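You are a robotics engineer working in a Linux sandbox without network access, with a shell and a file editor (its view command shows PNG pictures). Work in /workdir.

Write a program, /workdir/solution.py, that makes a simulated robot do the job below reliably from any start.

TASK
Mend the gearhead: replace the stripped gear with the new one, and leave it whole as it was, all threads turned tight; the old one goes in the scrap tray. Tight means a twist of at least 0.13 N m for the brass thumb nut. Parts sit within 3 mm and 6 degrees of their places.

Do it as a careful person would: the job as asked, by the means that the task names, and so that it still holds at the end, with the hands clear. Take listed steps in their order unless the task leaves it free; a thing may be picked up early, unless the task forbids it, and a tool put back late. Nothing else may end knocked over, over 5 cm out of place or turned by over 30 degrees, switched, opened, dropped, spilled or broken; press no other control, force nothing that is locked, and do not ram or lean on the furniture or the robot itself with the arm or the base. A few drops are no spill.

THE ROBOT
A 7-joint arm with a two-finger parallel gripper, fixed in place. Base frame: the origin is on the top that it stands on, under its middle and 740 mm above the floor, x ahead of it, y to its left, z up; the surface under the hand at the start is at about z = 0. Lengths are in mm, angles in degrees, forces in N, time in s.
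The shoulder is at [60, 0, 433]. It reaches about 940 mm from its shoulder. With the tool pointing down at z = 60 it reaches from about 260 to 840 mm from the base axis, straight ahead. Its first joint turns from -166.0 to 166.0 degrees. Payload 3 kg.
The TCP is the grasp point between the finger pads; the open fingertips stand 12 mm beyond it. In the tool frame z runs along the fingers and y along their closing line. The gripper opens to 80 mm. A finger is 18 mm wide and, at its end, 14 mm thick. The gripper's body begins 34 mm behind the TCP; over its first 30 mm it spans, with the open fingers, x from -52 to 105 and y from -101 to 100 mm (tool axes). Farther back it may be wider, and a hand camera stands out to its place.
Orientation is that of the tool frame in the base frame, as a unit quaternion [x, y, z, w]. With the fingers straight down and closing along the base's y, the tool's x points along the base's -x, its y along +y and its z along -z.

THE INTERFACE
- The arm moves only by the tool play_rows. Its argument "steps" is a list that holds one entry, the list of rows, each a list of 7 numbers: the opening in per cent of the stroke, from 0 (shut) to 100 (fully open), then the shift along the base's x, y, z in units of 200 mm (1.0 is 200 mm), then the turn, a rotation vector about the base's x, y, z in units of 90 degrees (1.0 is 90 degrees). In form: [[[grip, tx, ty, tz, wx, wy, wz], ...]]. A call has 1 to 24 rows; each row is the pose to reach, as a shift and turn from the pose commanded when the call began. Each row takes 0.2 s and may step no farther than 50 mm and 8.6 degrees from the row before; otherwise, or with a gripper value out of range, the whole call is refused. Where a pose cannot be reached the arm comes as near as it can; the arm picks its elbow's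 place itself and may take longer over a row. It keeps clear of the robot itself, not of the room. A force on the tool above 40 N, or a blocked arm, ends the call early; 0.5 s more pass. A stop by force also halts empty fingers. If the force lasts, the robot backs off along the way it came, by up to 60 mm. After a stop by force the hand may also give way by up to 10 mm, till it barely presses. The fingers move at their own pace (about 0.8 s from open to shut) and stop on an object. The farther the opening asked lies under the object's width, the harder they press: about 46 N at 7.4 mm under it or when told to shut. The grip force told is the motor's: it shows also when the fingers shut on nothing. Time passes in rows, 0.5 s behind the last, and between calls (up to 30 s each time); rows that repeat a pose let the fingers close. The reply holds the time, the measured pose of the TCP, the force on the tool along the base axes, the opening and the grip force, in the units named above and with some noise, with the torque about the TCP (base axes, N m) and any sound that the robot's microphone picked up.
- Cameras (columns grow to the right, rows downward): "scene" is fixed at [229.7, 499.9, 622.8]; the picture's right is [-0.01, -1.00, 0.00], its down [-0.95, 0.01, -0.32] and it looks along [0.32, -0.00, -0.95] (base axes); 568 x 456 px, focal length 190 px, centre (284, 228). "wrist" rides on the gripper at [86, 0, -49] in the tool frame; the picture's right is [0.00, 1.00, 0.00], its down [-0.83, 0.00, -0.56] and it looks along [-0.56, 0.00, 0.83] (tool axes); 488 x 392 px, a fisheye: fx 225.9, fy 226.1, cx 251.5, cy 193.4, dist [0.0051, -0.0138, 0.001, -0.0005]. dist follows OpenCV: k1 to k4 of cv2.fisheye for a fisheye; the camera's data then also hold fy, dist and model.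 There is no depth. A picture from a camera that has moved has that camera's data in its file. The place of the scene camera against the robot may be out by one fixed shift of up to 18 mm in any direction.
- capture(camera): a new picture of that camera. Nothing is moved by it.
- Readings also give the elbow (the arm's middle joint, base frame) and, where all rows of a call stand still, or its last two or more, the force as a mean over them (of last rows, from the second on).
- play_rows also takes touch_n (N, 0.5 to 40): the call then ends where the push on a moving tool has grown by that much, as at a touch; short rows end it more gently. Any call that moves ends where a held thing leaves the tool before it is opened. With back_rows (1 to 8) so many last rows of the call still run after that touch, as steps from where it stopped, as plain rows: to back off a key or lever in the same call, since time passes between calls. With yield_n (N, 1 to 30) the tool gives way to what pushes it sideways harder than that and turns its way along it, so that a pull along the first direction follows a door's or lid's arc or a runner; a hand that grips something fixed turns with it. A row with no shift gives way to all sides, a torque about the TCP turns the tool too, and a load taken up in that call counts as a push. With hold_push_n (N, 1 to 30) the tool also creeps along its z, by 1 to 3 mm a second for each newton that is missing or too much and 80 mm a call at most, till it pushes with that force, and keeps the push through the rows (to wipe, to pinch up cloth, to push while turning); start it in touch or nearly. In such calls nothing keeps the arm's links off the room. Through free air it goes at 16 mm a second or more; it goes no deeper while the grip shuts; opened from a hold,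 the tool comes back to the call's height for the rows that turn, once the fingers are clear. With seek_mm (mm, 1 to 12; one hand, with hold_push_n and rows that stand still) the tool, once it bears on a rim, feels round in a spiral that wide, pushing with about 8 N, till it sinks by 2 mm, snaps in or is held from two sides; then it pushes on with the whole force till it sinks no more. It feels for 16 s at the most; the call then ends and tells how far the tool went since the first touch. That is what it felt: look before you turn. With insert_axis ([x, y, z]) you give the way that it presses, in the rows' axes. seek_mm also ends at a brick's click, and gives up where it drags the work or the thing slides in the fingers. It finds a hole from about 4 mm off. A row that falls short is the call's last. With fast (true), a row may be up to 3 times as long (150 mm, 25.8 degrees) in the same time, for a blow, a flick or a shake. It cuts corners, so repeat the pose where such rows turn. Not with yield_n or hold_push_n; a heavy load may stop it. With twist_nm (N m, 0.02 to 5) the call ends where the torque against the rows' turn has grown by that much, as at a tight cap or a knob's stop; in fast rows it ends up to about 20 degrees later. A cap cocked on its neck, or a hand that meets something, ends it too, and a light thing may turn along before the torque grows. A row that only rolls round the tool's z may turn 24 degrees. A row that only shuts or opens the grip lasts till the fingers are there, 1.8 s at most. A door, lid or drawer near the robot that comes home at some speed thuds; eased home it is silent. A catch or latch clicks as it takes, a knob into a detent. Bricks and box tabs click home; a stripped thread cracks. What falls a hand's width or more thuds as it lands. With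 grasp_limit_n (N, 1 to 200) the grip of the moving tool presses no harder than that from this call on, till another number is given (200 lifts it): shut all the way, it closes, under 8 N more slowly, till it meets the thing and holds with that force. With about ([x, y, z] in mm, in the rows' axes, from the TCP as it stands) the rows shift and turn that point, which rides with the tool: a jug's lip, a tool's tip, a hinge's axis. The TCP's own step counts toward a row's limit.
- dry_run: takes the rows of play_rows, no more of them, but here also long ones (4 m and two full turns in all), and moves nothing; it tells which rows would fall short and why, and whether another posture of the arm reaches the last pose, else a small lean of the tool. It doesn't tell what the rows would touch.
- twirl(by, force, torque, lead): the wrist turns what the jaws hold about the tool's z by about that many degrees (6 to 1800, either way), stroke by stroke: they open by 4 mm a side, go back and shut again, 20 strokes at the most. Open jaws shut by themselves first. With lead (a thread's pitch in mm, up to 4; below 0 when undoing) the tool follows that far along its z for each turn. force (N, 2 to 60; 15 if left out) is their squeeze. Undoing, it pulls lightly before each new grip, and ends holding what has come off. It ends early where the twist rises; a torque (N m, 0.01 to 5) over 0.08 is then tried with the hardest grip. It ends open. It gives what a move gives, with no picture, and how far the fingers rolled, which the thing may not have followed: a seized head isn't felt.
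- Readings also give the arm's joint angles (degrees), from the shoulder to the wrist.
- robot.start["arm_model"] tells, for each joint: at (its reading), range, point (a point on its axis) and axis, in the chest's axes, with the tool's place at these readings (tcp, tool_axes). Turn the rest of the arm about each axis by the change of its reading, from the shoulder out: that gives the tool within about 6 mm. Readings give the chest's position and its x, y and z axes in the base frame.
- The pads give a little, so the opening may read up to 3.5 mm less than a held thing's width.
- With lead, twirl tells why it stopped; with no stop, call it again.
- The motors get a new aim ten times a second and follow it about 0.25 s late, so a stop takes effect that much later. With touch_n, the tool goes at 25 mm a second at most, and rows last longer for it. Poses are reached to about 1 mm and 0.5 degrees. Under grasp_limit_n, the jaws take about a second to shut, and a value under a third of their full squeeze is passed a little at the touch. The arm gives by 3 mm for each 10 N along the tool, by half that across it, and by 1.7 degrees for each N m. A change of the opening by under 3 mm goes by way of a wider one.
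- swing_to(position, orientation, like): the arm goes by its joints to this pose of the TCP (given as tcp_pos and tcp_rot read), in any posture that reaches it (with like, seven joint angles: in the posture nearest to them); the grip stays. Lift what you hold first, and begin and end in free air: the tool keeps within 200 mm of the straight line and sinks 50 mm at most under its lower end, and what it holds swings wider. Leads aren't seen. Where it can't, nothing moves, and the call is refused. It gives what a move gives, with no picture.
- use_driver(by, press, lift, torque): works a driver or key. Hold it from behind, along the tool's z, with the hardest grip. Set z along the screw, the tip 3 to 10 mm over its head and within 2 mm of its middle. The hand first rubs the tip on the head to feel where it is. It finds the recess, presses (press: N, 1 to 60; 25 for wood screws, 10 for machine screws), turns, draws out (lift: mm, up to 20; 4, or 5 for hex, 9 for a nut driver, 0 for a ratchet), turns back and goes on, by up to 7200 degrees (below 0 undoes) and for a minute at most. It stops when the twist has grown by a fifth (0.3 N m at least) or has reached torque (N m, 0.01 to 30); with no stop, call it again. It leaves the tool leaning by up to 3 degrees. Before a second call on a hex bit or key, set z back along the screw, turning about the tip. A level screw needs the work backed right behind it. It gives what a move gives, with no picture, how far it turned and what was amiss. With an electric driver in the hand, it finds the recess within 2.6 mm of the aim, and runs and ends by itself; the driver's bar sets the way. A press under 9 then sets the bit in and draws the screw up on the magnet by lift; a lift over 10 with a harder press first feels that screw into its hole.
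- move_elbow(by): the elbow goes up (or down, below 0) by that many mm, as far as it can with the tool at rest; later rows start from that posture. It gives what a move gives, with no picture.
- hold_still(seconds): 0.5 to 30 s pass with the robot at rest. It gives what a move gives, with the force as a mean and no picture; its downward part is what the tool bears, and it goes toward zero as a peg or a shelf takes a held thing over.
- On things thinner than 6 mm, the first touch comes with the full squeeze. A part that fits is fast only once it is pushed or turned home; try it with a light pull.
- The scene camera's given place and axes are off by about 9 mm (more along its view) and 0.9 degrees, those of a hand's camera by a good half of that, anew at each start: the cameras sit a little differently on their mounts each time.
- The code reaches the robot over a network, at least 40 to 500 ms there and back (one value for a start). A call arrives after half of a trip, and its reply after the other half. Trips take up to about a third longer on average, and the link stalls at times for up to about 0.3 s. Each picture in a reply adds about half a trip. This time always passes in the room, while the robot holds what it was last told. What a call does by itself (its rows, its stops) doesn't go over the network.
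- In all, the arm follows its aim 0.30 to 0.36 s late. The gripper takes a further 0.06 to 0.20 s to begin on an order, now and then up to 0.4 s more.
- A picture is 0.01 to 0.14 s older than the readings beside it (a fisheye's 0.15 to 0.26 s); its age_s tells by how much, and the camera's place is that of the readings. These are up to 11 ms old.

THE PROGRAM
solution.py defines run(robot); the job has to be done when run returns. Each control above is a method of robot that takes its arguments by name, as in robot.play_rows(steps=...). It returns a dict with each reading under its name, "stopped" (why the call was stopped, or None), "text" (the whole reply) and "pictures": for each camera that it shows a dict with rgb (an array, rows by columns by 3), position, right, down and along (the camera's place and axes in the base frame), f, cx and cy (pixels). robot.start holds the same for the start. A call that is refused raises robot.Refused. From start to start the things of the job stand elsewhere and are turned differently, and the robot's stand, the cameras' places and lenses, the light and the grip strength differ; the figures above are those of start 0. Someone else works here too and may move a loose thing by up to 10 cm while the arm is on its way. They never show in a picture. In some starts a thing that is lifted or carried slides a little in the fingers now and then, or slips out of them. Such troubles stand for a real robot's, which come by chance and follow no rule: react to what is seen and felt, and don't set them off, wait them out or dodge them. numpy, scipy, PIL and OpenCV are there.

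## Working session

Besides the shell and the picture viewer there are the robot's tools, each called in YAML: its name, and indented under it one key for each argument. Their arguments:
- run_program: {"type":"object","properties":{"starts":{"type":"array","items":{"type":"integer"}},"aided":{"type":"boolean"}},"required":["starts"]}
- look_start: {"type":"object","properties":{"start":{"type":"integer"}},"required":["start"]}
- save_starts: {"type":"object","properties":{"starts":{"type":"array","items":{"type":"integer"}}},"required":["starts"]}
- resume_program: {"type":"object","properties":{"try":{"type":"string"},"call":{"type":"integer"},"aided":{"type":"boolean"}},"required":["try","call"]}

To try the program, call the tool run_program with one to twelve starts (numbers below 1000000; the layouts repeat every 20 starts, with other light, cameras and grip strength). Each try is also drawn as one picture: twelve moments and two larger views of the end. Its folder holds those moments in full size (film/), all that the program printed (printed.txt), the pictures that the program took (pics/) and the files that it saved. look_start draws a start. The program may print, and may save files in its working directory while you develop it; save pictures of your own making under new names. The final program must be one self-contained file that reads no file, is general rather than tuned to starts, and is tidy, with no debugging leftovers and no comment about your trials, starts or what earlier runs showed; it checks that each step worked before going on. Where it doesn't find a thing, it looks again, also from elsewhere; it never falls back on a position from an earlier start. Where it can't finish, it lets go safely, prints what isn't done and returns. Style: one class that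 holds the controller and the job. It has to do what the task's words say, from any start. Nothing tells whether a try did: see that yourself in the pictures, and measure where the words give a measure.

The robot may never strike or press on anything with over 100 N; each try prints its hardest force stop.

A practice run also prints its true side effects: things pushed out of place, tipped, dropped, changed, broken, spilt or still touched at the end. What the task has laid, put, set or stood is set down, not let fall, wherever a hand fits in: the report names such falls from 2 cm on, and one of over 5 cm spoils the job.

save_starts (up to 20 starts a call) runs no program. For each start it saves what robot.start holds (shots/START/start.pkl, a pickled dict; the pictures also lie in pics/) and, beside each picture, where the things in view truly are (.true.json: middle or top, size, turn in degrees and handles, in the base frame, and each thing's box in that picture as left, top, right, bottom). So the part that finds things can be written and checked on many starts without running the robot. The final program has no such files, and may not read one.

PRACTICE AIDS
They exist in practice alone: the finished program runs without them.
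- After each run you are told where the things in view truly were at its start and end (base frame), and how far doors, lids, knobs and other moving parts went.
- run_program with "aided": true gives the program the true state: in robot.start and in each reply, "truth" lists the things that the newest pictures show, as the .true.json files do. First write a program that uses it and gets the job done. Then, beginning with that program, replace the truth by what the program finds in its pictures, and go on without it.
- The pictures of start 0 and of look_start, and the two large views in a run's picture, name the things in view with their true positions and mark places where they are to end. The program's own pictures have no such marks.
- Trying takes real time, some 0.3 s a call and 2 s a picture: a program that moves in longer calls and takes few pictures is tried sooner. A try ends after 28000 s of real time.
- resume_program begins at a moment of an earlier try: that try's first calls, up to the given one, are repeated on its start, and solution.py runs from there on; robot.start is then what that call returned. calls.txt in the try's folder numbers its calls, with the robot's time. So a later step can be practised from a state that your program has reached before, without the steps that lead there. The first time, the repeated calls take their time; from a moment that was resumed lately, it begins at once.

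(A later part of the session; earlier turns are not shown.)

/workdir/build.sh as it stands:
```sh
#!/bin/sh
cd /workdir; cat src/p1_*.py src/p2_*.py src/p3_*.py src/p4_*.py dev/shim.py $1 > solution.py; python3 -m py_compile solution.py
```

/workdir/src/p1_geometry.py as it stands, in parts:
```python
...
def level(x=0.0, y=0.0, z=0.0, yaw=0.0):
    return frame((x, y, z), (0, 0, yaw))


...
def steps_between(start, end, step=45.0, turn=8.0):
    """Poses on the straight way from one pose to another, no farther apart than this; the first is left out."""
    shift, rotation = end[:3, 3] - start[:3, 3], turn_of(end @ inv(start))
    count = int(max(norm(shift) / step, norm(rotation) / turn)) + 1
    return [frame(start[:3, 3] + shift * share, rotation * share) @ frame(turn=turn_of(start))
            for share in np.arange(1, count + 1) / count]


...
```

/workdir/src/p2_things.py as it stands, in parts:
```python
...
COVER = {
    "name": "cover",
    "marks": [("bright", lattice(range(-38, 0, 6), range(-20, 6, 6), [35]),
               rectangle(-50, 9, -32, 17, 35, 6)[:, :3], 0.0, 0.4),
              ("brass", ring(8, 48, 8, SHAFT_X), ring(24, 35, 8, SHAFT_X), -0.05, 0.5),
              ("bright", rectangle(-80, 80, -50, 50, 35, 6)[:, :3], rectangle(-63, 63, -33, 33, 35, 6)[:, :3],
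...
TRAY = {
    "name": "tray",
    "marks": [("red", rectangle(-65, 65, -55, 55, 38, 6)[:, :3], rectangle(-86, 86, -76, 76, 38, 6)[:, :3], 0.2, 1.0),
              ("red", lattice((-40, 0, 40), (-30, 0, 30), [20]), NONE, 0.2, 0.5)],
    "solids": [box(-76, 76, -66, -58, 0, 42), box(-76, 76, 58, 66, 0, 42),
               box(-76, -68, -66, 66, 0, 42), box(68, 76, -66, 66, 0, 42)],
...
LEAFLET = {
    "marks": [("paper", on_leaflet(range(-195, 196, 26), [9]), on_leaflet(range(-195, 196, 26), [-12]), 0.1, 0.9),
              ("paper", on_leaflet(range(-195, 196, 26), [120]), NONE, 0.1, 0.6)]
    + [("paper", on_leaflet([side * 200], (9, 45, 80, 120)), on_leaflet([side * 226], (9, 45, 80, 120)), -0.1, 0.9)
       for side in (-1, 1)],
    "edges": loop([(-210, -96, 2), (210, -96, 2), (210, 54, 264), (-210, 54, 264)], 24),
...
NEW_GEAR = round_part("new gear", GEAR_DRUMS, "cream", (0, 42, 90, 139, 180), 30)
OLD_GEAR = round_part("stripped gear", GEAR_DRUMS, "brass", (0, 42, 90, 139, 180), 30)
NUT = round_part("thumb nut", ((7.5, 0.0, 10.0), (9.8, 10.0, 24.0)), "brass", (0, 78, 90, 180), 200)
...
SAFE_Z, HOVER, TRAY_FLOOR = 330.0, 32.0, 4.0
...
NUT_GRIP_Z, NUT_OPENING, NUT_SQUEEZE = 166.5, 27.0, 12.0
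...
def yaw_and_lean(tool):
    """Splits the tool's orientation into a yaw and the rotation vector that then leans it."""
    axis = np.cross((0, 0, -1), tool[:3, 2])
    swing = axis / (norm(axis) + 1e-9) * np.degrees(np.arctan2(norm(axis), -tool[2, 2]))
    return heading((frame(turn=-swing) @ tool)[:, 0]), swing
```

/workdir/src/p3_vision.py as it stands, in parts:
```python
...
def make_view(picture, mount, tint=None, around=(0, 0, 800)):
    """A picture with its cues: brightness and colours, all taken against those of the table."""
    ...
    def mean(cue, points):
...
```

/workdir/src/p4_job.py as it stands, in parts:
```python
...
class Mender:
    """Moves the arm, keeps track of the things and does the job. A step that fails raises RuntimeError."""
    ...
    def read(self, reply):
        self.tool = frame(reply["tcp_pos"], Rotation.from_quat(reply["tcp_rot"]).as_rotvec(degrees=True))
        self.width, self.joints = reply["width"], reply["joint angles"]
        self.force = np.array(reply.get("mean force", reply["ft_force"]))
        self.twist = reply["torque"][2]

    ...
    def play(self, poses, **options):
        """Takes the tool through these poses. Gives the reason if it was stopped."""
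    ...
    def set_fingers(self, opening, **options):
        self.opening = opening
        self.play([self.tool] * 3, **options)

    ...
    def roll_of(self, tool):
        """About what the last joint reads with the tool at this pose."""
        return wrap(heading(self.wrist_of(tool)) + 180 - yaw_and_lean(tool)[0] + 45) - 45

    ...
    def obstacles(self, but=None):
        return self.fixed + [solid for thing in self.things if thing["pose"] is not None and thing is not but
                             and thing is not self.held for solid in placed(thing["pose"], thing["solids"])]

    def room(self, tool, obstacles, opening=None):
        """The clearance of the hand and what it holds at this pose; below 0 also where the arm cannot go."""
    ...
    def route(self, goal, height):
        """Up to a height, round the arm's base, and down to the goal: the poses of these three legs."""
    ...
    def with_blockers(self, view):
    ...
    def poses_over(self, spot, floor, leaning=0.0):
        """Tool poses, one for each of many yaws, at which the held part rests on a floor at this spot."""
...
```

```bash
cd /workdir; sed -n '/stripped gear in the scrap/,$p' runs/012_start4/log.txt | cut -c1-150; echo; sed -n '/fit the new/,$p' runs/012_start5/log.txt | cut -c1-130 | head -50
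```

```text
[78 241s p14] STEP put the stripped gear in the scrap tray
[82 248s p16] gear_in_case 0.542 [-1.75 -0.12 -1.5 ]
[88 257s p17] hold stripped gear 0.237 [ 0.   -0.5   0.38]
[89 260s p17]   TRUE in hand stripped gear [ 1.8  0.  18. ] 0
[92 264s p18] tray 0.891 [360.3  681.92]
[94 267s p19] hold stripped gear 0.628 [-1.75  2.12 -2.25]
[94 267s p19] slide stripped gear [-1.77 -0.    2.62] [ 0.   -2.62  0.  ]
[96 271s p19] set_down 0.133
[98 274s p19] STEP fit the new gear
[102 284s p21] locate new gear 0.810 [267.46 262.     0.  ] 0.000 [(np.float64(0.81), 0), (np.float64(0.795), 180), (np.float64(0.653), 139), (np.floa
[104 289s p22] sighting new gear 0.787 [267.71 261.25   0.  ] [ 0.25 -0.75  0.  ]
[108 295s p23] hold new gear 0.711 [ 0.5  -0.25  0.  ]
[109 297s p23]   TRUE in hand new gear [ 0.2  0.3 17.6] 1
[111 300s p24] hold new gear 0.628 [-0.5   0.    2.62]
[111 300s p24] slide new gear [-0.99  0.    0.27] [-0.    2.62  0.  ]
[115 306s p24] seat 34.700 [ 0.   0.7 -0.6]
[116 312s p24] seek 0.110 [-0.31 -0.91  0.1 ]
[117 314s p24] seat 0.110 [0.6 1.  0.6]
[123 320s p26] gear_in_case 0.674 [-0.62  0.13 -0.75]
[123 320s p26] STEP put the cover back
[127 328s p28] locate cover 0.920 [ 26.87 692.43   0.12] 0.870 [(np.float64(0.81), 0), (np.float64(0.795), 180), (np.float64(0.653), 139), (np.float64
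[129 332s p29] sighting cover 0.802 [ 27.07 692.53   0.13] [0.2  0.11 0.  ]
[135 341s p30]   TRUE in hand cover [  0.  -23.8  24.4] 0
[137 345s p31] slide cover [-0.15 -0.38  0.32] [ 0.27  0.5  -0.  ]
[144 358s p31] seat 0.629 [ 0.6 -0.9 -0.2]
[149 364s p33] cover 0.873 [  0.32  -0.77 106.89] [ 0.13 -0.19 -0.21]
[149 364s p33] STEP tighten the first thumb nut
[153 370s p35] locate thumb nut 0.836 [131.1  408.47   0.  ] 0.000 [(np.float64(0.836), 0), (np.float64(0.692), 180), (np.float64(0.64), 78), (np.floa
[155 373s p36] sighting thumb nut 0.837 [131.23 408.34   0.  ] [ 0.12 -0.12  0.  ]
[160 380s p37] hold thumb nut 0.799 [ 0.12  0.12 -2.62]
[161 382s p37]   TRUE in hand thumb nut [ 0.1 -0.7 12.9] 0
[163 385s p38] hold thumb nut 0.657 [ 0.12 -0.38 -1.88]
[163 385s p38] slide thumb nut [-0.  -0.  -0.5] [0.   0.75 0.  ]
[167 391s p38] seat -0.803 [ 0.4 -0.3  1.1]
[180 449s p38] snug 9 0.080 -36.290
[191 466s p38] tighten -0.077 0.037 -138.616
[195 470s p38] tighten -0.107 0.037 -137.683
[199 474s p38] tighten -0.060 0.037 -136.383
[203 480s p38] snug 10 -0.070 -168.788
[213 492s p38] tighten -0.023 0.010 -168.749
[217 496s p38] tighten 0.090 0.010 -167.268
[221 500s p38] tighten 0.067 0.010 -165.824
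[224 504s p38] snug 11 -0.050 -168.287
[234 516s p38] tighten -0.057 0.043 -168.191
[238 520s p38] tighten 0.007 0.043 -166.706
[242 529s p38] tighten -0.047 0.043 -106.657
[246 535s p38] snug 12 -0.130 -167.810
[256 546s p38] tighten 0.097 -0.060 -167.834
[260 551s p38] tighten 0.110 -0.060 -166.599
[264 555s p38] tighten 0.123 -0.060 -166.087
[267 559s p38] snug 13 -0.050 -166.815
[277 571s p38] tighten 0.067 0.010 -165.743
[281 575s p38] tighten 0.073 0.010 -164.976
[285 584s p38] tighten -0.003 0.010 -104.911
[290 590s p38] snug 14 -0.170 -167.035
[301 603s p38] tighten -0.020 -0.013 -166.422
[305 608s p38] tighten 0.020 -0.013 -165.519
[309 612s p38] tighten 0.077 -0.013 -164.600
[312 616s p38] snug 15 0.220 -165.151
[322 628s p38] tighten 0.120 -0.080 -165.864
[326 632s p38] tighten 0.123 -0.080 -165.328
[330 636s p38] tighten 0.140 -0.080 -163.907
[333 640s p38] snug 16 -0.150 -166.958
[343 652s p38] tighten -0.037 0.013 -166.614
[347 656s p38] tighten 0.027 0.013 -165.637
[351 660s p38] tighten 0.033 0.013 -165.381
[354 665s p38] snug 17 -0.210 -167.390
[364 677s p38] tighten 0.063 -0.030 -165.645
[368 681s p38] tighten 0.013 -0.030 -165.539
[372 685s p38] tighten 0.070 -0.030 -164.412
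[374 688s p38] TROUBLE the thumb nut does not get tight
[375 690s p38] STEP tighten the first thumb nut
[383 705s p42] locate thumb nut 0.225 [230.79 132.98   7.51] 78.000 [(np.float64(0.225), 78), (np.float64(0.222), 78), (np.float64(0.211), 90), (np.fl
[383 705s p42] TROUBLE there is no place to look from
[384 711s p42] STEP tighten the first thumb nut
[392 727s p46] locate thumb nut 0.233 [243.67 106.37   7.51] 78.000 [(np.float64(0.233), 78), (np.float64(0.232), 78), (np.float64(0.221), 90), (np.fl
[394 732s p47] locate thumb nut 0.243 [243.14 101.07   7.51] 78.000 [(np.float64(0.243), 78), (np.float64(0.242), 90), (np.float64(0.242), 78), (np.fl
[398 740s p49] locate thumb nut 0.192 [249.31 107.66   9.8 ] 90.000 [(np.float64(0.192), 90), (np.float64(0.189), 78), (np.float64(0.188), 78), (np.fl
[400 745s p50] locate thumb nut 0.225 [231.02 133.23   7.51] 78.000 [(np.float64(0.225), 78), (np.float64(0.225), 78), (np.float64(0.219), 90), (np.fl
[404 753s p52] locate thumb nut 0.219 [245.24 107.1    7.51] 78.000 [(np.float64(0.219), 78), (np.float64(0.219), 78), (np.float64(0.203), 90), (np.fl
[404 753s p52] TROUBLE there is no place to look from

[102 288s p19] STEP fit the new gear
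[106 294s p21] locate new gear 0.778 [140.5  402.21   0.  ] 0.000 [(np.float64(0.778), 0), (np.float64(0.762), 180), (np.float64(0
[108 299s p22] sighting new gear 0.727 [141.38 402.71   0.  ] [0.88 0.5  0.  ]
[113 307s p23] hold new gear 0.653 [0.5 0.  0. ]
[114 309s p23]   TRUE in hand new gear [-1.3  0.6 17.6] 0
[116 314s p24] hold new gear 0.647 [-0.62  0.5  -0.38]
[116 314s p24] slide new gear [-1.12  0.    0.5 ] [-0.   -0.38  0.  ]
[120 320s p24] seat 34.199 [0.3 0.5 2. ]
[121 330s p24] seek -0.301 [-1.9   0.24 -0.3 ]
[122 331s p24] seat -0.201 [-0.5  0.1  1.2]
[128 338s p26] gear_in_case 0.641 [-0.25  0.   -0.75]
[128 338s p26] STEP put the cover back
[132 346s p28] locate cover 0.950 [ 24.24 624.6    0.24] 0.322 [(np.float64(0.778), 0), (np.float64(0.762), 180), (np.float64(0.64
[134 350s p29] sighting cover 0.919 [ 24.11 625.03   0.24] [-0.12  0.42 -0.  ]
[139 358s p30]   TRUE in hand cover [ -0.1 -23.5  25.5] 0
[141 363s p31] slide cover [ 0.46 -0.14 -0.32] [-0.11  0.15 -0.09]
[148 376s p31] seat 0.895 [ 0.  -0.5 -0.2]
[153 382s p33] cover 0.831 [ -0.27  -0.32 105.97] [-0.03 -0.02 -0.64]
[153 382s p33] STEP tighten the first thumb nut
[157 389s p35] locate thumb nut 0.809 [ 55.25 443.17   0.  ] 0.000 [(np.float64(0.809), 0), (np.float64(0.678), 180), (np.float64(
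[159 392s p36] sighting thumb nut 0.809 [ 55.63 443.17   0.  ] [0.38 0.   0.  ]
[164 399s p37] hold thumb nut 0.777 [-0.25  0.25 -1.5 ]
[165 402s p37]   TRUE in hand thumb nut [-0.9 -0.4 13.1] 0
[167 405s p38] hold thumb nut 0.635 [ 0.38  0.   -3.  ]
[167 405s p38] slide thumb nut [ 0.63 -0.   -0.24] [ 0.  -1.5 -0. ]
[171 411s p38] seat 3.900 [-1.  -0.7  1.3]
[172 418s p38] seek -0.701 [-0.17  0.8  -0.7 ]
[173 419s p38] seat -0.600 [0.7 0.1 1.3]
[185 476s p38] snug 9 0.070 -92.285
[196 493s p38] tighten -0.033 -0.007 -144.023
[200 498s p38] tighten -0.010 -0.007 -141.820
[204 502s p38] tighten -0.007 -0.007 -141.009
[208 508s p38] snug 10 -0.100 -168.334
[218 521s p38] tighten 0.050 0.013 -168.590
[222 525s p38] tighten 0.070 0.013 -168.584
[226 530s p38] tighten 0.040 0.013 -165.530
[229 535s p38] snug 11 -0.170 -167.631
[239 547s p38] tighten 0.043 -0.060 -167.926
[243 552s p38] tighten 0.043 -0.060 -167.485
[247 557s p38] tighten 0.077 -0.060 -167.132
[250 561s p38] snug 12 -0.250 -168.055
[260 574s p38] tighten -0.110 0.040 -167.185
[264 579s p38] tighten -0.057 0.040 -166.572
[268 584s p38] tighten -0.047 0.040 -166.210
[272 589s p38] snug 13 -0.220 -167.047
[282 602s p38] tighten -0.017 -0.037 -167.443
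[286 606s p38] tighten 0.063 -0.037 -166.820
[290 611s p38] tighten 0.090 -0.037 -166.203
[293 615s p38] snug 14 -0.140 -167.437
[303 628s p38] tighten -0.050 0.013 -167.547
```

```bash
cd /workdir && awk '$1>=164 && $1<=222' runs/012_start4/trace.txt | sed 's/stopped in row/SR/; s/: the .*//' | cut -c1-190
```

```text
164 play_ 2  t 386.4 [346.4, 486.3, 196.8] yaw 48.5 [-0.1 -0. ] F [0.0, 0.0, -0.9] Tz 0.02 w 18.8 38.8 j [45, 25, 14, 124, -12, 32, -161]  
165 play_ 2  t 387.6 [347.5, 486.2, 188.8] yaw 48.5 [ 0.4 -0.2] F [0.2, -0.4, -1.0] Tz 0.02 w 18.8 39.4 j [44, 26, 14, 124, -12, 31, -161]  
166 play_ 2  t 388.7 [347.7, 486.2, 183.6] yaw 48.5 [-0.1  0.5] F [0.2, 0.3, 0.0] Tz 0.0 w 18.8 38.9 j [44, 27, 14, 123, -12, 31, -161]  
167 play_ 7 {'touch_n': 3} t 390.9 [347.6, 486.5, 172.1] yaw 48.5 [-0.1  0.3] F [0.6, 0.0, 1.1] Tz 0.01 w 18.7 39.0 j [45, 28, 14, 123, -13, 30, -160] SR 7
168 play_ 3  t 392.6 [347.6, 486.5, 172.1] yaw 48.5 [-0.1  0.3] F [0.02, 0.03, -0.31] Tz 0.02 w 26.8 0.1 j [45, 28, 14, 123, -13, 30, -160]  
169 play_ 22 {'twist_nm': 0.1} t 398.2 [348.3, 487.1, 170.4] yaw 48.5 [-0.2  0.2] F [0.2, -0.2, -0.3] Tz 0.03 w 26.9 0.0 j [45, 29, 14, 123, -13, 30, -160]  
170 play_ 22 {'twist_nm': 0.1} t 404.1 [347.7, 486.8, 170.0] yaw 48.7 [-0.3  0. ] F [0.9, -0.4, 0.5] Tz 0.04 w 26.7 0.0 j [44, 29, 14, 123, -14, 30, -159]  
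171 play_ 22 {'twist_nm': 0.1} t 409.8 [348.7, 487.2, 169.9] yaw 48.3 [-0.2  0.2] F [0.6, 0.8, -0.3] Tz 0.02 w 27.5 0.0 j [43, 29, 15, 123, -15, 30, -159]  
172 play_ 2  t 410.9 [346.3, 487.2, 170.3] yaw 48.3 [0.2 0.1] F [0.0, -0.7, 0.5] Tz -0.01 w 27.5 0.1 j [43, 29, 15, 123, -14, 29, -159]  
173 play_ 22 {'twist_nm': 0.1} t 416.7 [346.0, 486.2, 168.8] yaw 48.7 [-0.1 -0. ] F [-0.3, -0.5, -0.3] Tz 0.01 w 27.5 0.0 j [45, 29, 14, 123, -14, 29, -160]  
174 play_ 22 {'twist_nm': 0.1} t 422.2 [346.2, 487.0, 168.6] yaw 48.9 [0.2 0.2] F [0.1, -0.3, -0.3] Tz -0.01 w 27.0 0.1 j [45, 29, 14, 123, -13, 29, -160]  
175 play_ 22 {'twist_nm': 0.1} t 428.0 [346.4, 487.1, 167.6] yaw 48.8 [-0.1 -0. ] F [0.1, 0.7, -0.2] Tz 0.01 w 26.8 0.1 j [45, 29, 14, 123, -14, 29, -160]  
176 play_ 2  t 429.2 [347.5, 486.9, 168.4] yaw 48.3 [ 0.4 -0.1] F [-0.2, -0.4, -0.6] Tz 0.01 w 26.8 0.2 j [44, 29, 14, 123, -14, 29, -159]  
177 play_ 22 {'twist_nm': 0.1} t 434.7 [346.7, 486.6, 167.7] yaw 48.3 [-0.1 -0.2] F [0.0, -0.2, 0.6] Tz 0.01 w 26.8 0.1 j [44, 29, 14, 123, -14, 29, -159]  
178 play_ 22 {'twist_nm': 0.1} t 440.9 [347.2, 486.4, 167.1] yaw 48.4 [ 0.5 -0.2] F [0.2, 0.5, -0.3] Tz -0.02 w 26.7 0.2 j [45, 29, 14, 124, -14, 28, -159]  
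179 play_ 22 {'twist_nm': 0.1} t 446.8 [347.6, 486.9, 166.4] yaw 48.4 [ 0.4 -0.2] F [0.3, -0.4, 0.0] Tz 0.04 w 26.7 0.0 j [45, 29, 14, 123, -14, 29, -160]  
180 play_ 22 {'twist_nm': 0.1} t 449.2 [347.1, 486.5, 165.9] yaw -84.2 [-0.1 -0.2] F [0.4, 1.7, -0.1] Tz 0.08 w 18.8 31.8 j [72, 29, -11, 123, 11, 29, -44] SR 9
181 play_ 3  t 450.8 [347.4, 486.0, 165.8] yaw -79.7 [-0.1 -0.2] F [0.14, 0.18, 0.03] Tz 0.01 w 27.6 0.1 j [71, 29, -10, 123, 10, 29, -48]  
182 play_ 6  t 452.7 [347.9, 486.1, 166.1] yaw 48.7 [0.1 0.2] F [-0.7, 0.1, -1.0] Tz -0.01 w 27.6 0.0 j [43, 30, 16, 123, -15, 29, -159]  
183 play_ 2  t 453.9 [346.9, 487.3, 166.3] yaw 48.5 [0.1 0.3] F [0.6, -0.2, -0.5] Tz 0.0 w 27.6 0.1 j [43, 30, 16, 123, -15, 29, -159]  
184 play_ 3  t 455.7 [347.6, 486.8, 166.8] yaw 48.4 [-0.  -0.3] F [1.74, -2.11, 0.31] Tz 0.05 w 18.8 35.2 j [43, 29, 15, 123, -16, 29, -158]  
185 hold_  {'seconds': 0.5} t 456.7 [347.6, 486.8, 166.8] yaw 48.4 [-0.  -0.3] F [2.17, -3.13, 0.53] Tz 0.03 w 18.8 35.3 j [43, 29, 15, 123, -16, 29, -158]  
186 hold_  {'seconds': 0.5} t 457.8 [347.6, 486.8, 166.8] yaw 48.4 [-0.  -0.3] F [2.11, -3.18, 0.58] Tz 0.04 w 18.8 34.9 j [43, 29, 15, 123, -16, 29, -158]  
187 hold_  {'seconds': 0.5} t 458.9 [347.6, 486.8, 166.8] yaw 48.4 [-0.  -0.3] F [2.04, -2.93, 0.44] Tz 0.04 w 18.8 34.5 j [43, 29, 15, 123, -16, 29, -158]  
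188 play_ 20 {'twist_nm': 0.22} t 462.7 [346.4, 486.2, 166.7] yaw 17.8 [ 0.1 -0.3] F [0.5, -0.2, 0.7] Tz -0.18 w 18.5 32.2 j [50, 28, 9, 124, -10, 28, -131] SR 12
189 hold_  {'seconds': 0.5} t 463.8 [346.4, 486.2, 166.7] yaw 18.1 [ 0.2 -0.3] F [-0.28, 0.23, 0.53] Tz -0.04 w 18.5 32.8 j [50, 28, 9, 124, -10, 28, -132]  
190 hold_  {'seconds': 0.5} t 464.8 [346.4, 486.2, 166.7] yaw 18.2 [ 0.2 -0.3] F [-0.3, 0.06, 0.55] Tz -0.05 w 18.5 32.1 j [50, 28, 9, 124, -10, 28, -132]  
191 hold_  {'seconds': 0.5} t 465.9 [346.4, 486.2, 166.7] yaw 18.2 [ 0.2 -0.3] F [-0.07, 0.16, 0.18] Tz -0.03 w 18.5 32.5 j [50, 28, 9, 124, -10, 28, -132]  
192 play_ 20 {'twist_nm': 0.22} t 466.9 [346.5, 486.2, 166.7] yaw 16.7 [ 0.1 -0.5] F [0.2, 0.1, -0.2] Tz -0.15 w 18.9 32.4 j [50, 28, 9, 124, -10, 28, -130] SR 3
193 hold_  {'seconds': 0.5} t 468.0 [346.5, 486.2, 166.7] yaw 17.1 [ 0.1 -0.3] F [0.24, 0.46, 0.16] Tz -0.12 w 18.8 31.7 j [50, 28, 9, 124, -10, 28, -131]  
194 hold_  {'seconds': 0.5} t 469.1 [346.5, 486.2, 166.7] yaw 17.2 [ 0.2 -0.3] F [0.69, 0.42, 0.32] Tz -0.02 w 18.8 32.4 j [50, 28, 9, 124, -10, 28, -131]  
195 hold_  {'seconds': 0.5} t 470.1 [346.5, 486.2, 166.7] yaw 17.2 [ 0.2 -0.3] F [1.08, 0.25, 0.29] Tz -0.07 w 18.8 32.6 j [50, 28, 9, 124, -10, 28, -131]  
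196 play_ 21 {'twist_nm': 0.22} t 471.2 [346.4, 486.2, 166.7] yaw 15.6 [ 0.  -0.3] F [-0.5, 0.9, -0.5] Tz -0.14 w 18.8 32.0 j [50, 28, 9, 124, -10, 28, -129] SR 3
197 hold_  {'seconds': 0.5} t 472.3 [346.4, 486.2, 166.7] yaw 15.7 [ 0.  -0.3] F [0.06, 0.26, 0.23] Tz -0.05 w 18.8 32.5 j [50, 28, 9, 124, -10, 28, -129]  
198 hold_  {'seconds': 0.5} t 473.3 [346.4, 486.2, 166.7] yaw 15.9 [ 0.  -0.3] F [0.1, 0.29, 0.46] Tz -0.03 w 18.8 32.1 j [50, 28, 9, 124, -10, 28, -129]  
199 hold_  {'seconds': 0.5} t 474.4 [346.4, 486.2, 166.7] yaw 16.0 [ 0.  -0.3] F [0.21, 0.02, 0.08] Tz 0.01 w 18.8 32.3 j [50, 28, 9, 124, -10, 28, -129]  
200 play_ 3  t 476.2 [346.4, 486.2, 166.6] yaw 16.0 [ 0.  -0.3] F [0.03, 0.22, -0.1] Tz -0.01 w 27.5 0.1 j [50, 28, 9, 124, -10, 28, -129]  
201 play_ 2  t 477.3 [346.1, 486.3, 166.5] yaw 48.5 [ 0.2 -0.4] F [0.1, 0.3, 0.2] Tz -0.04 w 27.5 0.1 j [42, 29, 16, 124, -17, 29, -157]  
202 play_ 2  t 478.5 [347.3, 487.3, 166.5] yaw 48.5 [0.3 0.1] F [-0.7, 0.5, 0.1] Tz 0.0 w 27.5 0.1 j [42, 30, 17, 123, -16, 29, -158]  
203 play_ 22 {'twist_nm': 0.1} t 479.9 [347.5, 486.8, 166.5] yaw 48.2 [0.2 0.1] F [-0.3, -1.0, 0.0] Tz -0.07 w 18.7 30.5 j [41, 30, 17, 123, -17, 29, -157] SR 3
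204 play_ 3  t 481.5 [347.5, 486.8, 166.4] yaw 48.4 [0.2 0.1] F [0.07, -0.34, 0.2] Tz 0.0 w 26.3 0.0 j [41, 30, 17, 123, -17, 29, -157]  
205 play_ 1  t 482.4 [347.5, 486.8, 166.4] yaw 48.4 [0.2 0.1] F [0.5, -0.7, -0.4] Tz -0.01 w 26.3 0.0 j [41, 30, 17, 123, -17, 29, -157]  
206 play_ 3  t 484.2 [347.5, 486.8, 166.4] yaw 48.4 [0.2 0.1] F [-0.17, 0.1, -0.01] Tz -0.04 w 18.4 30.5 j [41, 30, 17, 123, -17, 29, -157]  
207 hold_  {'seconds': 0.5} t 485.2 [347.5, 486.8, 166.4] yaw 48.5 [0.2 0.1] F [-0.07, 0.21, 0.08] Tz 0.06 w 18.4 31.0 j [41, 30, 17, 123, -17, 29, -157]  
208 hold_  {'seconds': 0.5} t 486.3 [347.5, 486.8, 166.4] yaw 48.5 [0.2 0.1] F [0.12, -0.09, 0.17] Tz 0.0 w 18.4 31.0 j [41, 30, 17, 123, -17, 29, -157]  
209 hold_  {'seconds': 0.5} t 487.4 [347.5, 486.8, 166.4] yaw 48.5 [0.2 0.1] F [0.11, 0.04, 0.22] Tz -0.03 w 18.4 30.7 j [41, 30, 17, 123, -17, 29, -157]  
210 play_ 20 {'twist_nm': 0.22} t 488.4 [347.5, 486.8, 166.4] yaw 47.6 [0.1 0. ] F [0.8, -1.5, -0.1] Tz -0.03 w 18.6 31.2 j [41, 30, 17, 123, -17, 29, -156] SR 2
211 hold_  {'seconds': 0.5} t 489.4 [347.5, 486.9, 166.4] yaw 48.0 [0.1 0. ] F [-0.23, 0.29, 0.21] Tz -0.06 w 18.4 30.5 j [41, 30, 17, 123, -17, 30, -157]  
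212 hold_  {'seconds': 0.5} t 490.5 [347.5, 486.9, 166.4] yaw 48.0 [0.1 0. ] F [-0.08, -0.04, 0.2] Tz 0.02 w 18.4 31.5 j [41, 30, 17, 123, -17, 30, -157]  
213 hold_  {'seconds': 0.5} t 491.6 [347.5, 486.9, 166.4] yaw 48.2 [0.1 0. ] F [0.11, 0.14, -0.02] Tz 0.0 w 18.4 30.6 j [41, 30, 17, 123, -17, 30, -157]  
214 play_ 21 {'twist_nm': 0.22} t 492.6 [347.6, 486.9, 166.4] yaw 46.2 [0.1 0. ] F [0.0, 0.2, 0.3] Tz -0.03 w 18.7 31.2 j [41, 30, 17, 123, -17, 30, -155] SR 3
215 hold_  {'seconds': 0.5} t 493.9 [347.6, 486.9, 166.4] yaw 46.5 [0.1 0. ] F [0.17, -0.05, 0.12] Tz 0.1 w 18.2 31.0 j [41, 30, 17, 123, -17, 30, -155]  
216 hold_  {'seconds': 0.5} t 495.0 [347.6, 486.9, 166.4] yaw 46.5 [0.1 0. ] F [-0.15, 0.1, 0.19] Tz 0.1 w 18.2 30.6 j [41, 30, 17, 123, -17, 30, -155]  
217 hold_  {'seconds': 0.5} t 496.0 [347.6, 486.9, 166.4] yaw 46.7 [0.1 0. ] F [0.13, 0.21, 0.03] Tz 0.1 w 18.2 31.2 j [41, 30, 17, 123, -17, 30, -155]  
218 play_ 20 {'twist_nm': 0.22} t 497.1 [347.6, 486.9, 166.4] yaw 44.8 [ 0.  -0.1] F [1.3, -0.4, 0.0] Tz 0.01 w 18.5 31.5 j [41, 30, 17, 123, -17, 30, -154] SR 3
219 hold_  {'seconds': 0.5} t 498.2 [347.6, 486.9, 166.4] yaw 45.2 [ 0.  -0.1] F [0.01, 0.19, -0.02] Tz 0.03 w 18.5 31.1 j [41, 30, 17, 123, -17, 30, -154]  
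220 hold_  {'seconds': 0.5} t 499.3 [347.6, 486.9, 166.4] yaw 45.3 [ 0.  -0.1] F [0.03, 0.08, -0.02] Tz 0.06 w 18.5 30.8 j [41, 30, 17, 123, -17, 30, -154]  
221 hold_  {'seconds': 0.5} t 500.4 [347.6, 486.9, 166.4] yaw 45.3 [ 0.  -0.1] F [0.39, 0.13, 0.19] Tz 0.14 w 18.5 31.0 j [41, 30, 17, 123, -17, 30, -154]  
222 play_ 3  t 501.9 [347.7, 486.9, 166.3] yaw 45.0 [ 0.  -0.1] F [0.18, 0.07, 0.02] Tz 0.0 w 26.5 0.1 j [41, 30, 17, 123, -17, 30, -154]  
```

```bash
cd /workdir && cat > dev/off.py <<'E'
import glob,pickle,sys
src=''.join(open(f).read() for f in sorted(glob.glob('/workdir/src/p[1-4]_*.py')))
exec(compile(src,'src','exec'))
np.set_printoptions(precision=2,suppress=True,linewidth=200)
DBG=[]
def LOG(*a): print(*a)
def load(f):
    m=Mender.__new__(Mender); d=pickle.load(open(f,'rb')); m.__dict__.update(d); m.sweep=[]
    for t,T in ((m.cover,COVER),(m.tray,TRAY),(m.leaflet,LEAFLET),(m.old_gear,OLD_GEAR),(m.new_gear,NEW_GEAR),(m.nuts[0],NUT),(m.nuts[1],NUT)): t.update(T)
    vs=[]
    for p in d['survey_views']:
        v=make_view(p,m.mount,m.tint,(*m.head[:2,3],250)); v['fingers']=p['fingers']; vs.append(m.with_blockers(v))
    m.survey_views=vs
    return m
E
ls runs/012_start3/ runs/012_start0; cat > dev/t8.py <<'E'
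from off import *
for f in (sorted(glob.glob('../runs/012_start3/state_*'),key=lambda s:int(s.split('_')[-1][:-4]))[-1],sorted(glob.glob('../runs/012_start0/state_*'),key=lambda s:int(s.split('_')[-1][:-4]))[-1]):
    m=load(f); m.held=m.old_gear; m.opening=0; m.width=17
    print(m.tray['pose'][:3,3],m.hold[:3,3])
    ob=m.obstacles()
    for p in m.poses_over(m.tray['pose'][:3,3],4)[::3]:
        back=p@level(z=-HOVER)
        print(round(m.roll_of(p)),round(m.room(p,ob)),[round(m.room(e,ob)) for e in (back,*m.route(back,330)[2])])
E
cd dev && python3 t8.py; grep -h "twirl" -A3 ../runs/00*/printed.txt | cut -c1-400 | tail -20
```

```text
runs/012_start0:
calls.txt
film
film.png
log.pkl
log.txt
pics
printed.txt
solution.py
state_0.pkl
state_104.pkl
state_12.pkl
state_125.pkl
state_40.pkl
state_68.pkl
state_84.pkl
trace.txt

runs/012_start3/:
calls.txt
film
film.png
log.pkl
log.txt
pics
printed.txt
solution.py
state_0.pkl
state_117.pkl
state_12.pkl
state_36.pkl
state_61.pkl
state_79.pkl
state_98.pkl
trace.txt
[219.16 259.2    0.  ] [-0.43  0.03 35.2 ]
-122 26 [34, 69, -8, 0, 59, 49, 34]
-167 28 [34, 70, -6, 2, 70, 49, 34]
-211 30 [36, 70, -6, 1, 70, 49, 36]
104 28 [34, 68, -9, -1, 59, 49, 34]
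59 26 [34, 64, -12, -4, 59, 49, 34]
14 28 [34, 63, -14, -6, 68, 49, 34]
-32 30 [36, 63, -14, -6, 64, 49, 36]
-77 28 [34, 66, -11, -3, 64, 49, 34]
[309.59 731.66   0.  ] [ 1.1  -0.13 34.5 ]
-109 -199 [-122, 26, 51, 48, 18, -39, -122]
-154 -193 [-116, 32, 57, 54, 24, -33, -116]
-199 -193 [-115, 33, 57, 55, 25, -32, -115]
116 -198 [-120, 27, 52, 49, 19, -37, -120]
71 -206 [-128, 19, 44, 41, 11, -45, -128]
26 -212 [-134, 13, 38, 35, 5, -52, -134]
-19 -212 [-135, 12, 37, 34, 5, -52, -135]
-64 -207 [-130, 18, 42, 40, 10, -47, -130]
tcp_rot: [0.542, 0.84, 0.0, 0.007]
--
twirl t 76.2 [297.1, 536.0, 164.2] [179.7  -0.4 109.5] F [0.3, -0.5, -0.4] T [0.01, 0.0, 0.03] w 29.7 0.1 j7 -188.7  
-990.0 6 [15.3, 48.2, 51.8, 115.0, -55.5, 45.2, -188.7]
twirl t 140.2 [296.6, 537.0, 167.0] [-179.7   -0.1  109. ] F [0.6, -0.4, 0.2] T [-0.01, 0.0, 0.02] w 29.7 0.1 j7 -188.2  
-720.0 5 [14.2, 49.3, 53.4, 114.5, -55.8, 47.0, -188.2]
twirl t 187.6 [296.9, 535.9, 172.6] [179.9   0.3 108.8] F [-1.0, 0.1, -0.5] T [0.0, -0.01, -0.03] w 18.6 22.5 j7 -187.8 STOP it has come off its thread and is still held
-540.0 4 [13.9, 48.5, 53.9, 114.8, -55.7, 47.6, -187.8]
[{'name': 'brass thumb nut', 'centre': [297.0, 536.0, 164.0], 'size': [20.0, 19.0, 24.0], 'yaw': 0.0, 'tilt': 0, 'foot_top_z': [152.0, 176.0]}, {'name': 'brass thumb nut', 'centre': [243.0, 424.0, 153.0], 'size': [20.0, 19.0, 24.0], 'yaw': -90.0, 'tilt': 0, 'foot_top_z': [141.0, 165.0]}]
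go t 189.3 [297.2, 537.1, 222.3] [179.9   0.3 108.7] F [0.3, 0.2, 0.2] T [-0.04, -0.01, 0.01] w 18.6 24.2 j7 -190.4  
--
twirl t 208.8 [165.8, 487.1, 163.6] [178.9   0.2 155.9] F [0.1, 0.2, 0.1] T [0.02, -0.01, 0.03] w 0.0 35.6 j7 -208.2 STOP the jaws are shut, and hold nothing
0.0 0 [-2.4, 81.7, 78.9, 130.5, -91.9, 75.9, -208.2]
[{'name': 'brass thumb nut', 'centre': [234.0, 506.0, 18.0], 'size': [20.0, 19.0, 24.0], 'yaw': 49.0, 'tilt': 90, 'foot_top_z': [4.0, 31.0]}, {'name': 'brass thumb nut', 'centre': [243.0, 424.0, 153.0], 'size': [20.0, 19.0, 24.0], 'yaw': -90.0, 'tilt': 0, 'foot_top_z': [141.0, 165.0]}]
go t 210.4 [165.0, 485.1, 213.4] [178.8   0.2 155.9] F [0.2, 0.2, 1.1] T [-0.02, 0.02, 0.0] w 0.0 34.9 j7 -208.8  
--
twirl t 720.4 rt 842 [243.5, 425.6, 168.9] yaw -130.5 lean 0.3 0.2 F [-0.07, 0.06, -0.02] T [0.01, 0.02, 0.04] w 30.0 0.1 j3,7 -4.4 14.6 the twist at the wrist rose to the torque asked for 
time_s: 720.4
tcp_pos: [243.5, 425.6, 168.9]
tcp_rot: [-0.419, 0.908, 0.001, 0.003]
```

```bash
cd /workdir && sed -n '178,182p' runs/012_start4/calls.txt | cut -c1-150; cat > dev/h1.py <<'E'


def HOOK(m):
    def turn(by, n=1):
        m.play(steps_between(m.tool, m.tool @ level(yaw=by)) + [m.tool @ level(yaw=by)])
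        t=[m.twist]
        for _ in range(n):
            m.read(m.robot.hold_still(seconds=0.5)); t.append(m.twist)
        print('yaw %.1f'%yaw_and_lean(m.tool)[0], t, m.width, m.force)
        return np.mean(t)
    m.opening=NUT_OPENING
    m.set_fingers(NUT_SQUEEZE)
    turn(100)
    for i in range(30):
        if turn(5)>0.2: break
    print('back')
    for i in range(12):
        turn(-1.5)
    m.set_fingers(NUT_OPENING)
    r=m.robot.twirl(by=180,force=25,torque=0.2,lead=1); print(r['text']); m.read(r); m.opening=m.width
    m.set_fingers(NUT_SQUEEZE)
    turn(0)
    for i in range(10):
        if turn(1.5)>0.26: break
    m.set_fingers(NUT_OPENING)
E
./build.sh dev/h1.py
```

```text
178 440.9 s play_rows
179 446.8 s play_rows
180 449.2 s play_rows
181 450.8 s play_rows
182 452.7 s play_rows
```

resume_program:
  try: "012_start4"
  call: 179
  aided: true

```text
start 4: the program ran to its end; ended at 541 s after 71 calls; force stops 0; side effects: none; picture: runs/013_start4/film.png
truly, at the start (base frame, mm): steel output gear middle [320.0, 407.0, 134.0], turned -90.0 degrees; new gear middle [267.0, 262.0, 17.0], turned 131.0 degrees; gearhead cover middle [320.0, 430.0, 130.0], turned -90.0 degrees; brass thumb nut middle [347.0, 486.0, 153.0], turned -90.0 degrees; brass thumb nut middle [293.0, 374.0, 153.0], turned -90.0 degrees; scrap tray top [360.0, 680.0, 4.0], turned -90.0 degrees; leaflet middle [537.0, 348.0, 133.0], turned -93.0 degrees; dirty worm wheel middle [220.0, 110.0, 14.0], turned -77.0 degrees; gearhead case middle [320.0, 430.0, 83.0], turned -90.0 degrees
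truly, at the end (base frame, mm): steel output gear middle [320.0, 407.0, 134.0], turned -90.0 degrees; gearhead cover middle [320.0, 430.0, 130.0], turned -90.0 degrees; brass thumb nut middle [347.0, 486.0, 153.0], turned -91.0 degrees; brass thumb nut middle [86.0, 481.0, 12.0], turned -42.0 degrees; stripped gear middle [360.0, 681.0, 21.0], turned -30.0 degrees; scrap tray top [360.0, 680.0, 4.0], turned -90.0 degrees; gearhead case middle [320.0, 430.0, 83.0], turned -90.0 degrees; leaflet middle [537.0, 348.0, 133.0], turned -93.0 degrees; scrap tray middle [360.0, 680.0, 20.0], turned -90.0 degrees; mounting block middle [140.0, 570.0, 10.0], turned -77.0 degrees; dirty worm wheel middle [220.0, 110.0, 14.0], turned -77.0 degrees
yaw -51.6 [0.02, 0.06] 18.8 [ 1.74 -2.57  0.28]
yaw -56.5 [-0.01, -0.03] 18.5 [-1.4  -2.11  0.22]
yaw -61.5 [0.04, 0.01] 18.5 [-1.32 -3.28  0.91]
yaw -66.3 [0.1, 0.05] 18.5 [-0.93 -3.1   1.05]
yaw -71.4 [0.13, 0.03] 18.5 [-1.47 -3.36  1.  ]
yaw -76.2 [0.1, 0.08] 18.5 [-2.73 -0.58  0.78]
yaw -81.2 [0.16, 0.07] 18.5 [-3.07 -0.7   0.42]
yaw -86.2 [0.13, 0.12] 18.5 [ 0.2  -0.55 -0.1 ]
yaw -91.5 [0.14, 0.07] 18.7 [ 0.6   0.11 -0.5 ]
yaw -96.5 [0.23, 0.24] 18.8 [ 0.36  0.11 -0.22]
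back
yaw -94.9 [-0.03, 0.01] 18.8 [ 0.48  0.15 -0.18]
yaw -93.3 [-0.02, 0.06] 18.7 [ 0.28 -0.07 -0.07]
yaw -92.3 [0.01, 0.09] 18.7 [ 0.03 -0.15 -0.17]
yaw -90.6 [-0.02, -0.07] 18.6 [-0.1   0.   -0.07]
yaw -89.1 [-0.07, -0.05] 18.6 [ 0.82  0.57 -0.23]
yaw -87.7 [-0.05, -0.04] 18.6 [ 0.26 -0.19 -0.03]
yaw -86.2 [-0.1, -0.05] 18.6 [ 0.36 -0.28 -0.18]
yaw -84.7 [-0.16, -0.06] 18.6 [ 0.76  0.27 -0.18]
yaw -83.4 [-0.18, -0.1] 18.6 [ 0.21 -0.07 -0.14]
yaw -81.9 [-0.15, -0.08] 18.6 [ 0.09  0.13 -0.06]
yaw -80.2 [-0.12, -0.07] 18.6 [ 0.09 -0.01 -0.67]
yaw -78.7 [-0.19, -0.04] 18.6 [ 0.5   0.01 -1.02]
time_s: 511.6
tcp_pos: [346.9, 486.2, 167.7]
tcp_rot: [0.736, -0.677, 0.002, -0.004]
ft_force: [-0.4, -0.3, -0.3]
mean force: [0.09, 0.08, -0.12]
torque: [-0.02, 0.0, 0.01]
width: 29.5
gripper_force: 0.1
joint angles: [69.8, 28.4, -9.6, 123.8, 9.1, 28.0, -41.3]
elbow: [149.3, 204.5, 670.8]
chest position: [0.1, 0.1, 433.0]
chest axes: [[1.0, 0.0, 0.0], [0.0, 1.0, 0.0], [0.0, 0.0, 1.0]]
fingers rolled: 0.0
strokes: 2
stopped: the twist at the wrist rose to the torque asked for
yaw -85.2 [-0.05, 0.06] 18.7 [0.36 0.01 0.08]
yaw -86.6 [0.12, 0.11] 18.7 [0.4  0.11 0.41]
yaw -88.4 [0.08, 0.06] 18.7 [ 0.22  0.13 -0.56]
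yaw -89.6 [0.23, 0.1] 18.7 [0.47 0.32 0.01]
yaw -91.3 [0.22, 0.18] 18.7 [ 0.38 -0.14 -0.17]
yaw -92.5 [0.24, 0.13] 18.7 [ 0.19  0.49 -0.06]
yaw -94.1 [0.29, 0.09] 18.5 [ 0.04 -0.16  0.04]
yaw -95.6 [0.2, 0.16] 18.5 [0.56 0.05 0.  ]
yaw -96.9 [0.31, 0.17] 18.6 [ 0.39  0.36 -0.21]
yaw -98.7 [0.24, 0.12] 19.0 [ 0.28 -0.47  0.54]
yaw -100.2 [0.23, 0.17] 19.1 [ 0.13  0.48 -0.22]
sim 541 s, real 277 s, cpu 3
```

```bash
cd /workdir && python3 - <<'E'
import pickle,glob,numpy as np,re
for d in sorted(glob.glob('runs/01[02]_start*')):
    L=pickle.load(open(d+'/log.pkl','rb')); T={}; last={}
    for l in L:
        for t in l.get('truth') or []:
            if 'centre' in t: T.setdefault(t['name'],t); last[t['name']]=t
    c=T['gearhead case']; a=np.radians(c['yaw']); R=np.array([[np.cos(a),np.sin(a)],[-np.sin(a),np.cos(a)]])
    f=lambda t:(R@(np.array(t['centre'][:2])-c['centre'][:2])).round(1)
    print(d[5:],f(T['stripped gear']) if 'stripped gear' in T else None,f(T['steel output gear']),f(last['new gear']) if 'new gear' in last and last['new gear']['centre'][2]>100 else '')
for d in sorted(glob.glob('runs/012_start*')):
    J=np.array([eval(m) for m in re.findall(r' j (\[[^\]]*\])',open(d+'/trace.txt').read())]); print(J.min(0),J.max(0))
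E
```

```text
010_start1 None [23. -0.] 
010_start10 None [23. -0.] 
010_start11 None [23.3  0.7] 
010_start12 None [23. -0.] 
010_start2 None [23. -0.] 
010_start26 None [23. -0.] 
010_start3 None [23.  0.] 
010_start4 None [23. -0.] 
010_start5 None [23. -0.] 
010_start7 None [23. -0.] 
010_start8 None [24. -0.] 
010_start9 None [23. -0.] 
012_start0 [-15.   0.] [23. -0.] 
012_start3 [-14.   0.] [23.  0.] 
012_start4 [-15.   0.] [23. -0.] [-14.   1.]
012_start5 [-13.   0.] [23. -0.] [-13.   0.]
[  72  -10  -46   69   -2   -9 -167] [117  54   1 161  50  61  53]
[   7  -21  -70  108  -23    4 -171] [111  55  -2 171  94  53  55]
[   9  -39  -25   64  -46  -15 -193] [100  71  31 172  62  58  66]
[  25  -48  -53   76  -24   -3 -168] [112  63  26 172  48  60  61]
```

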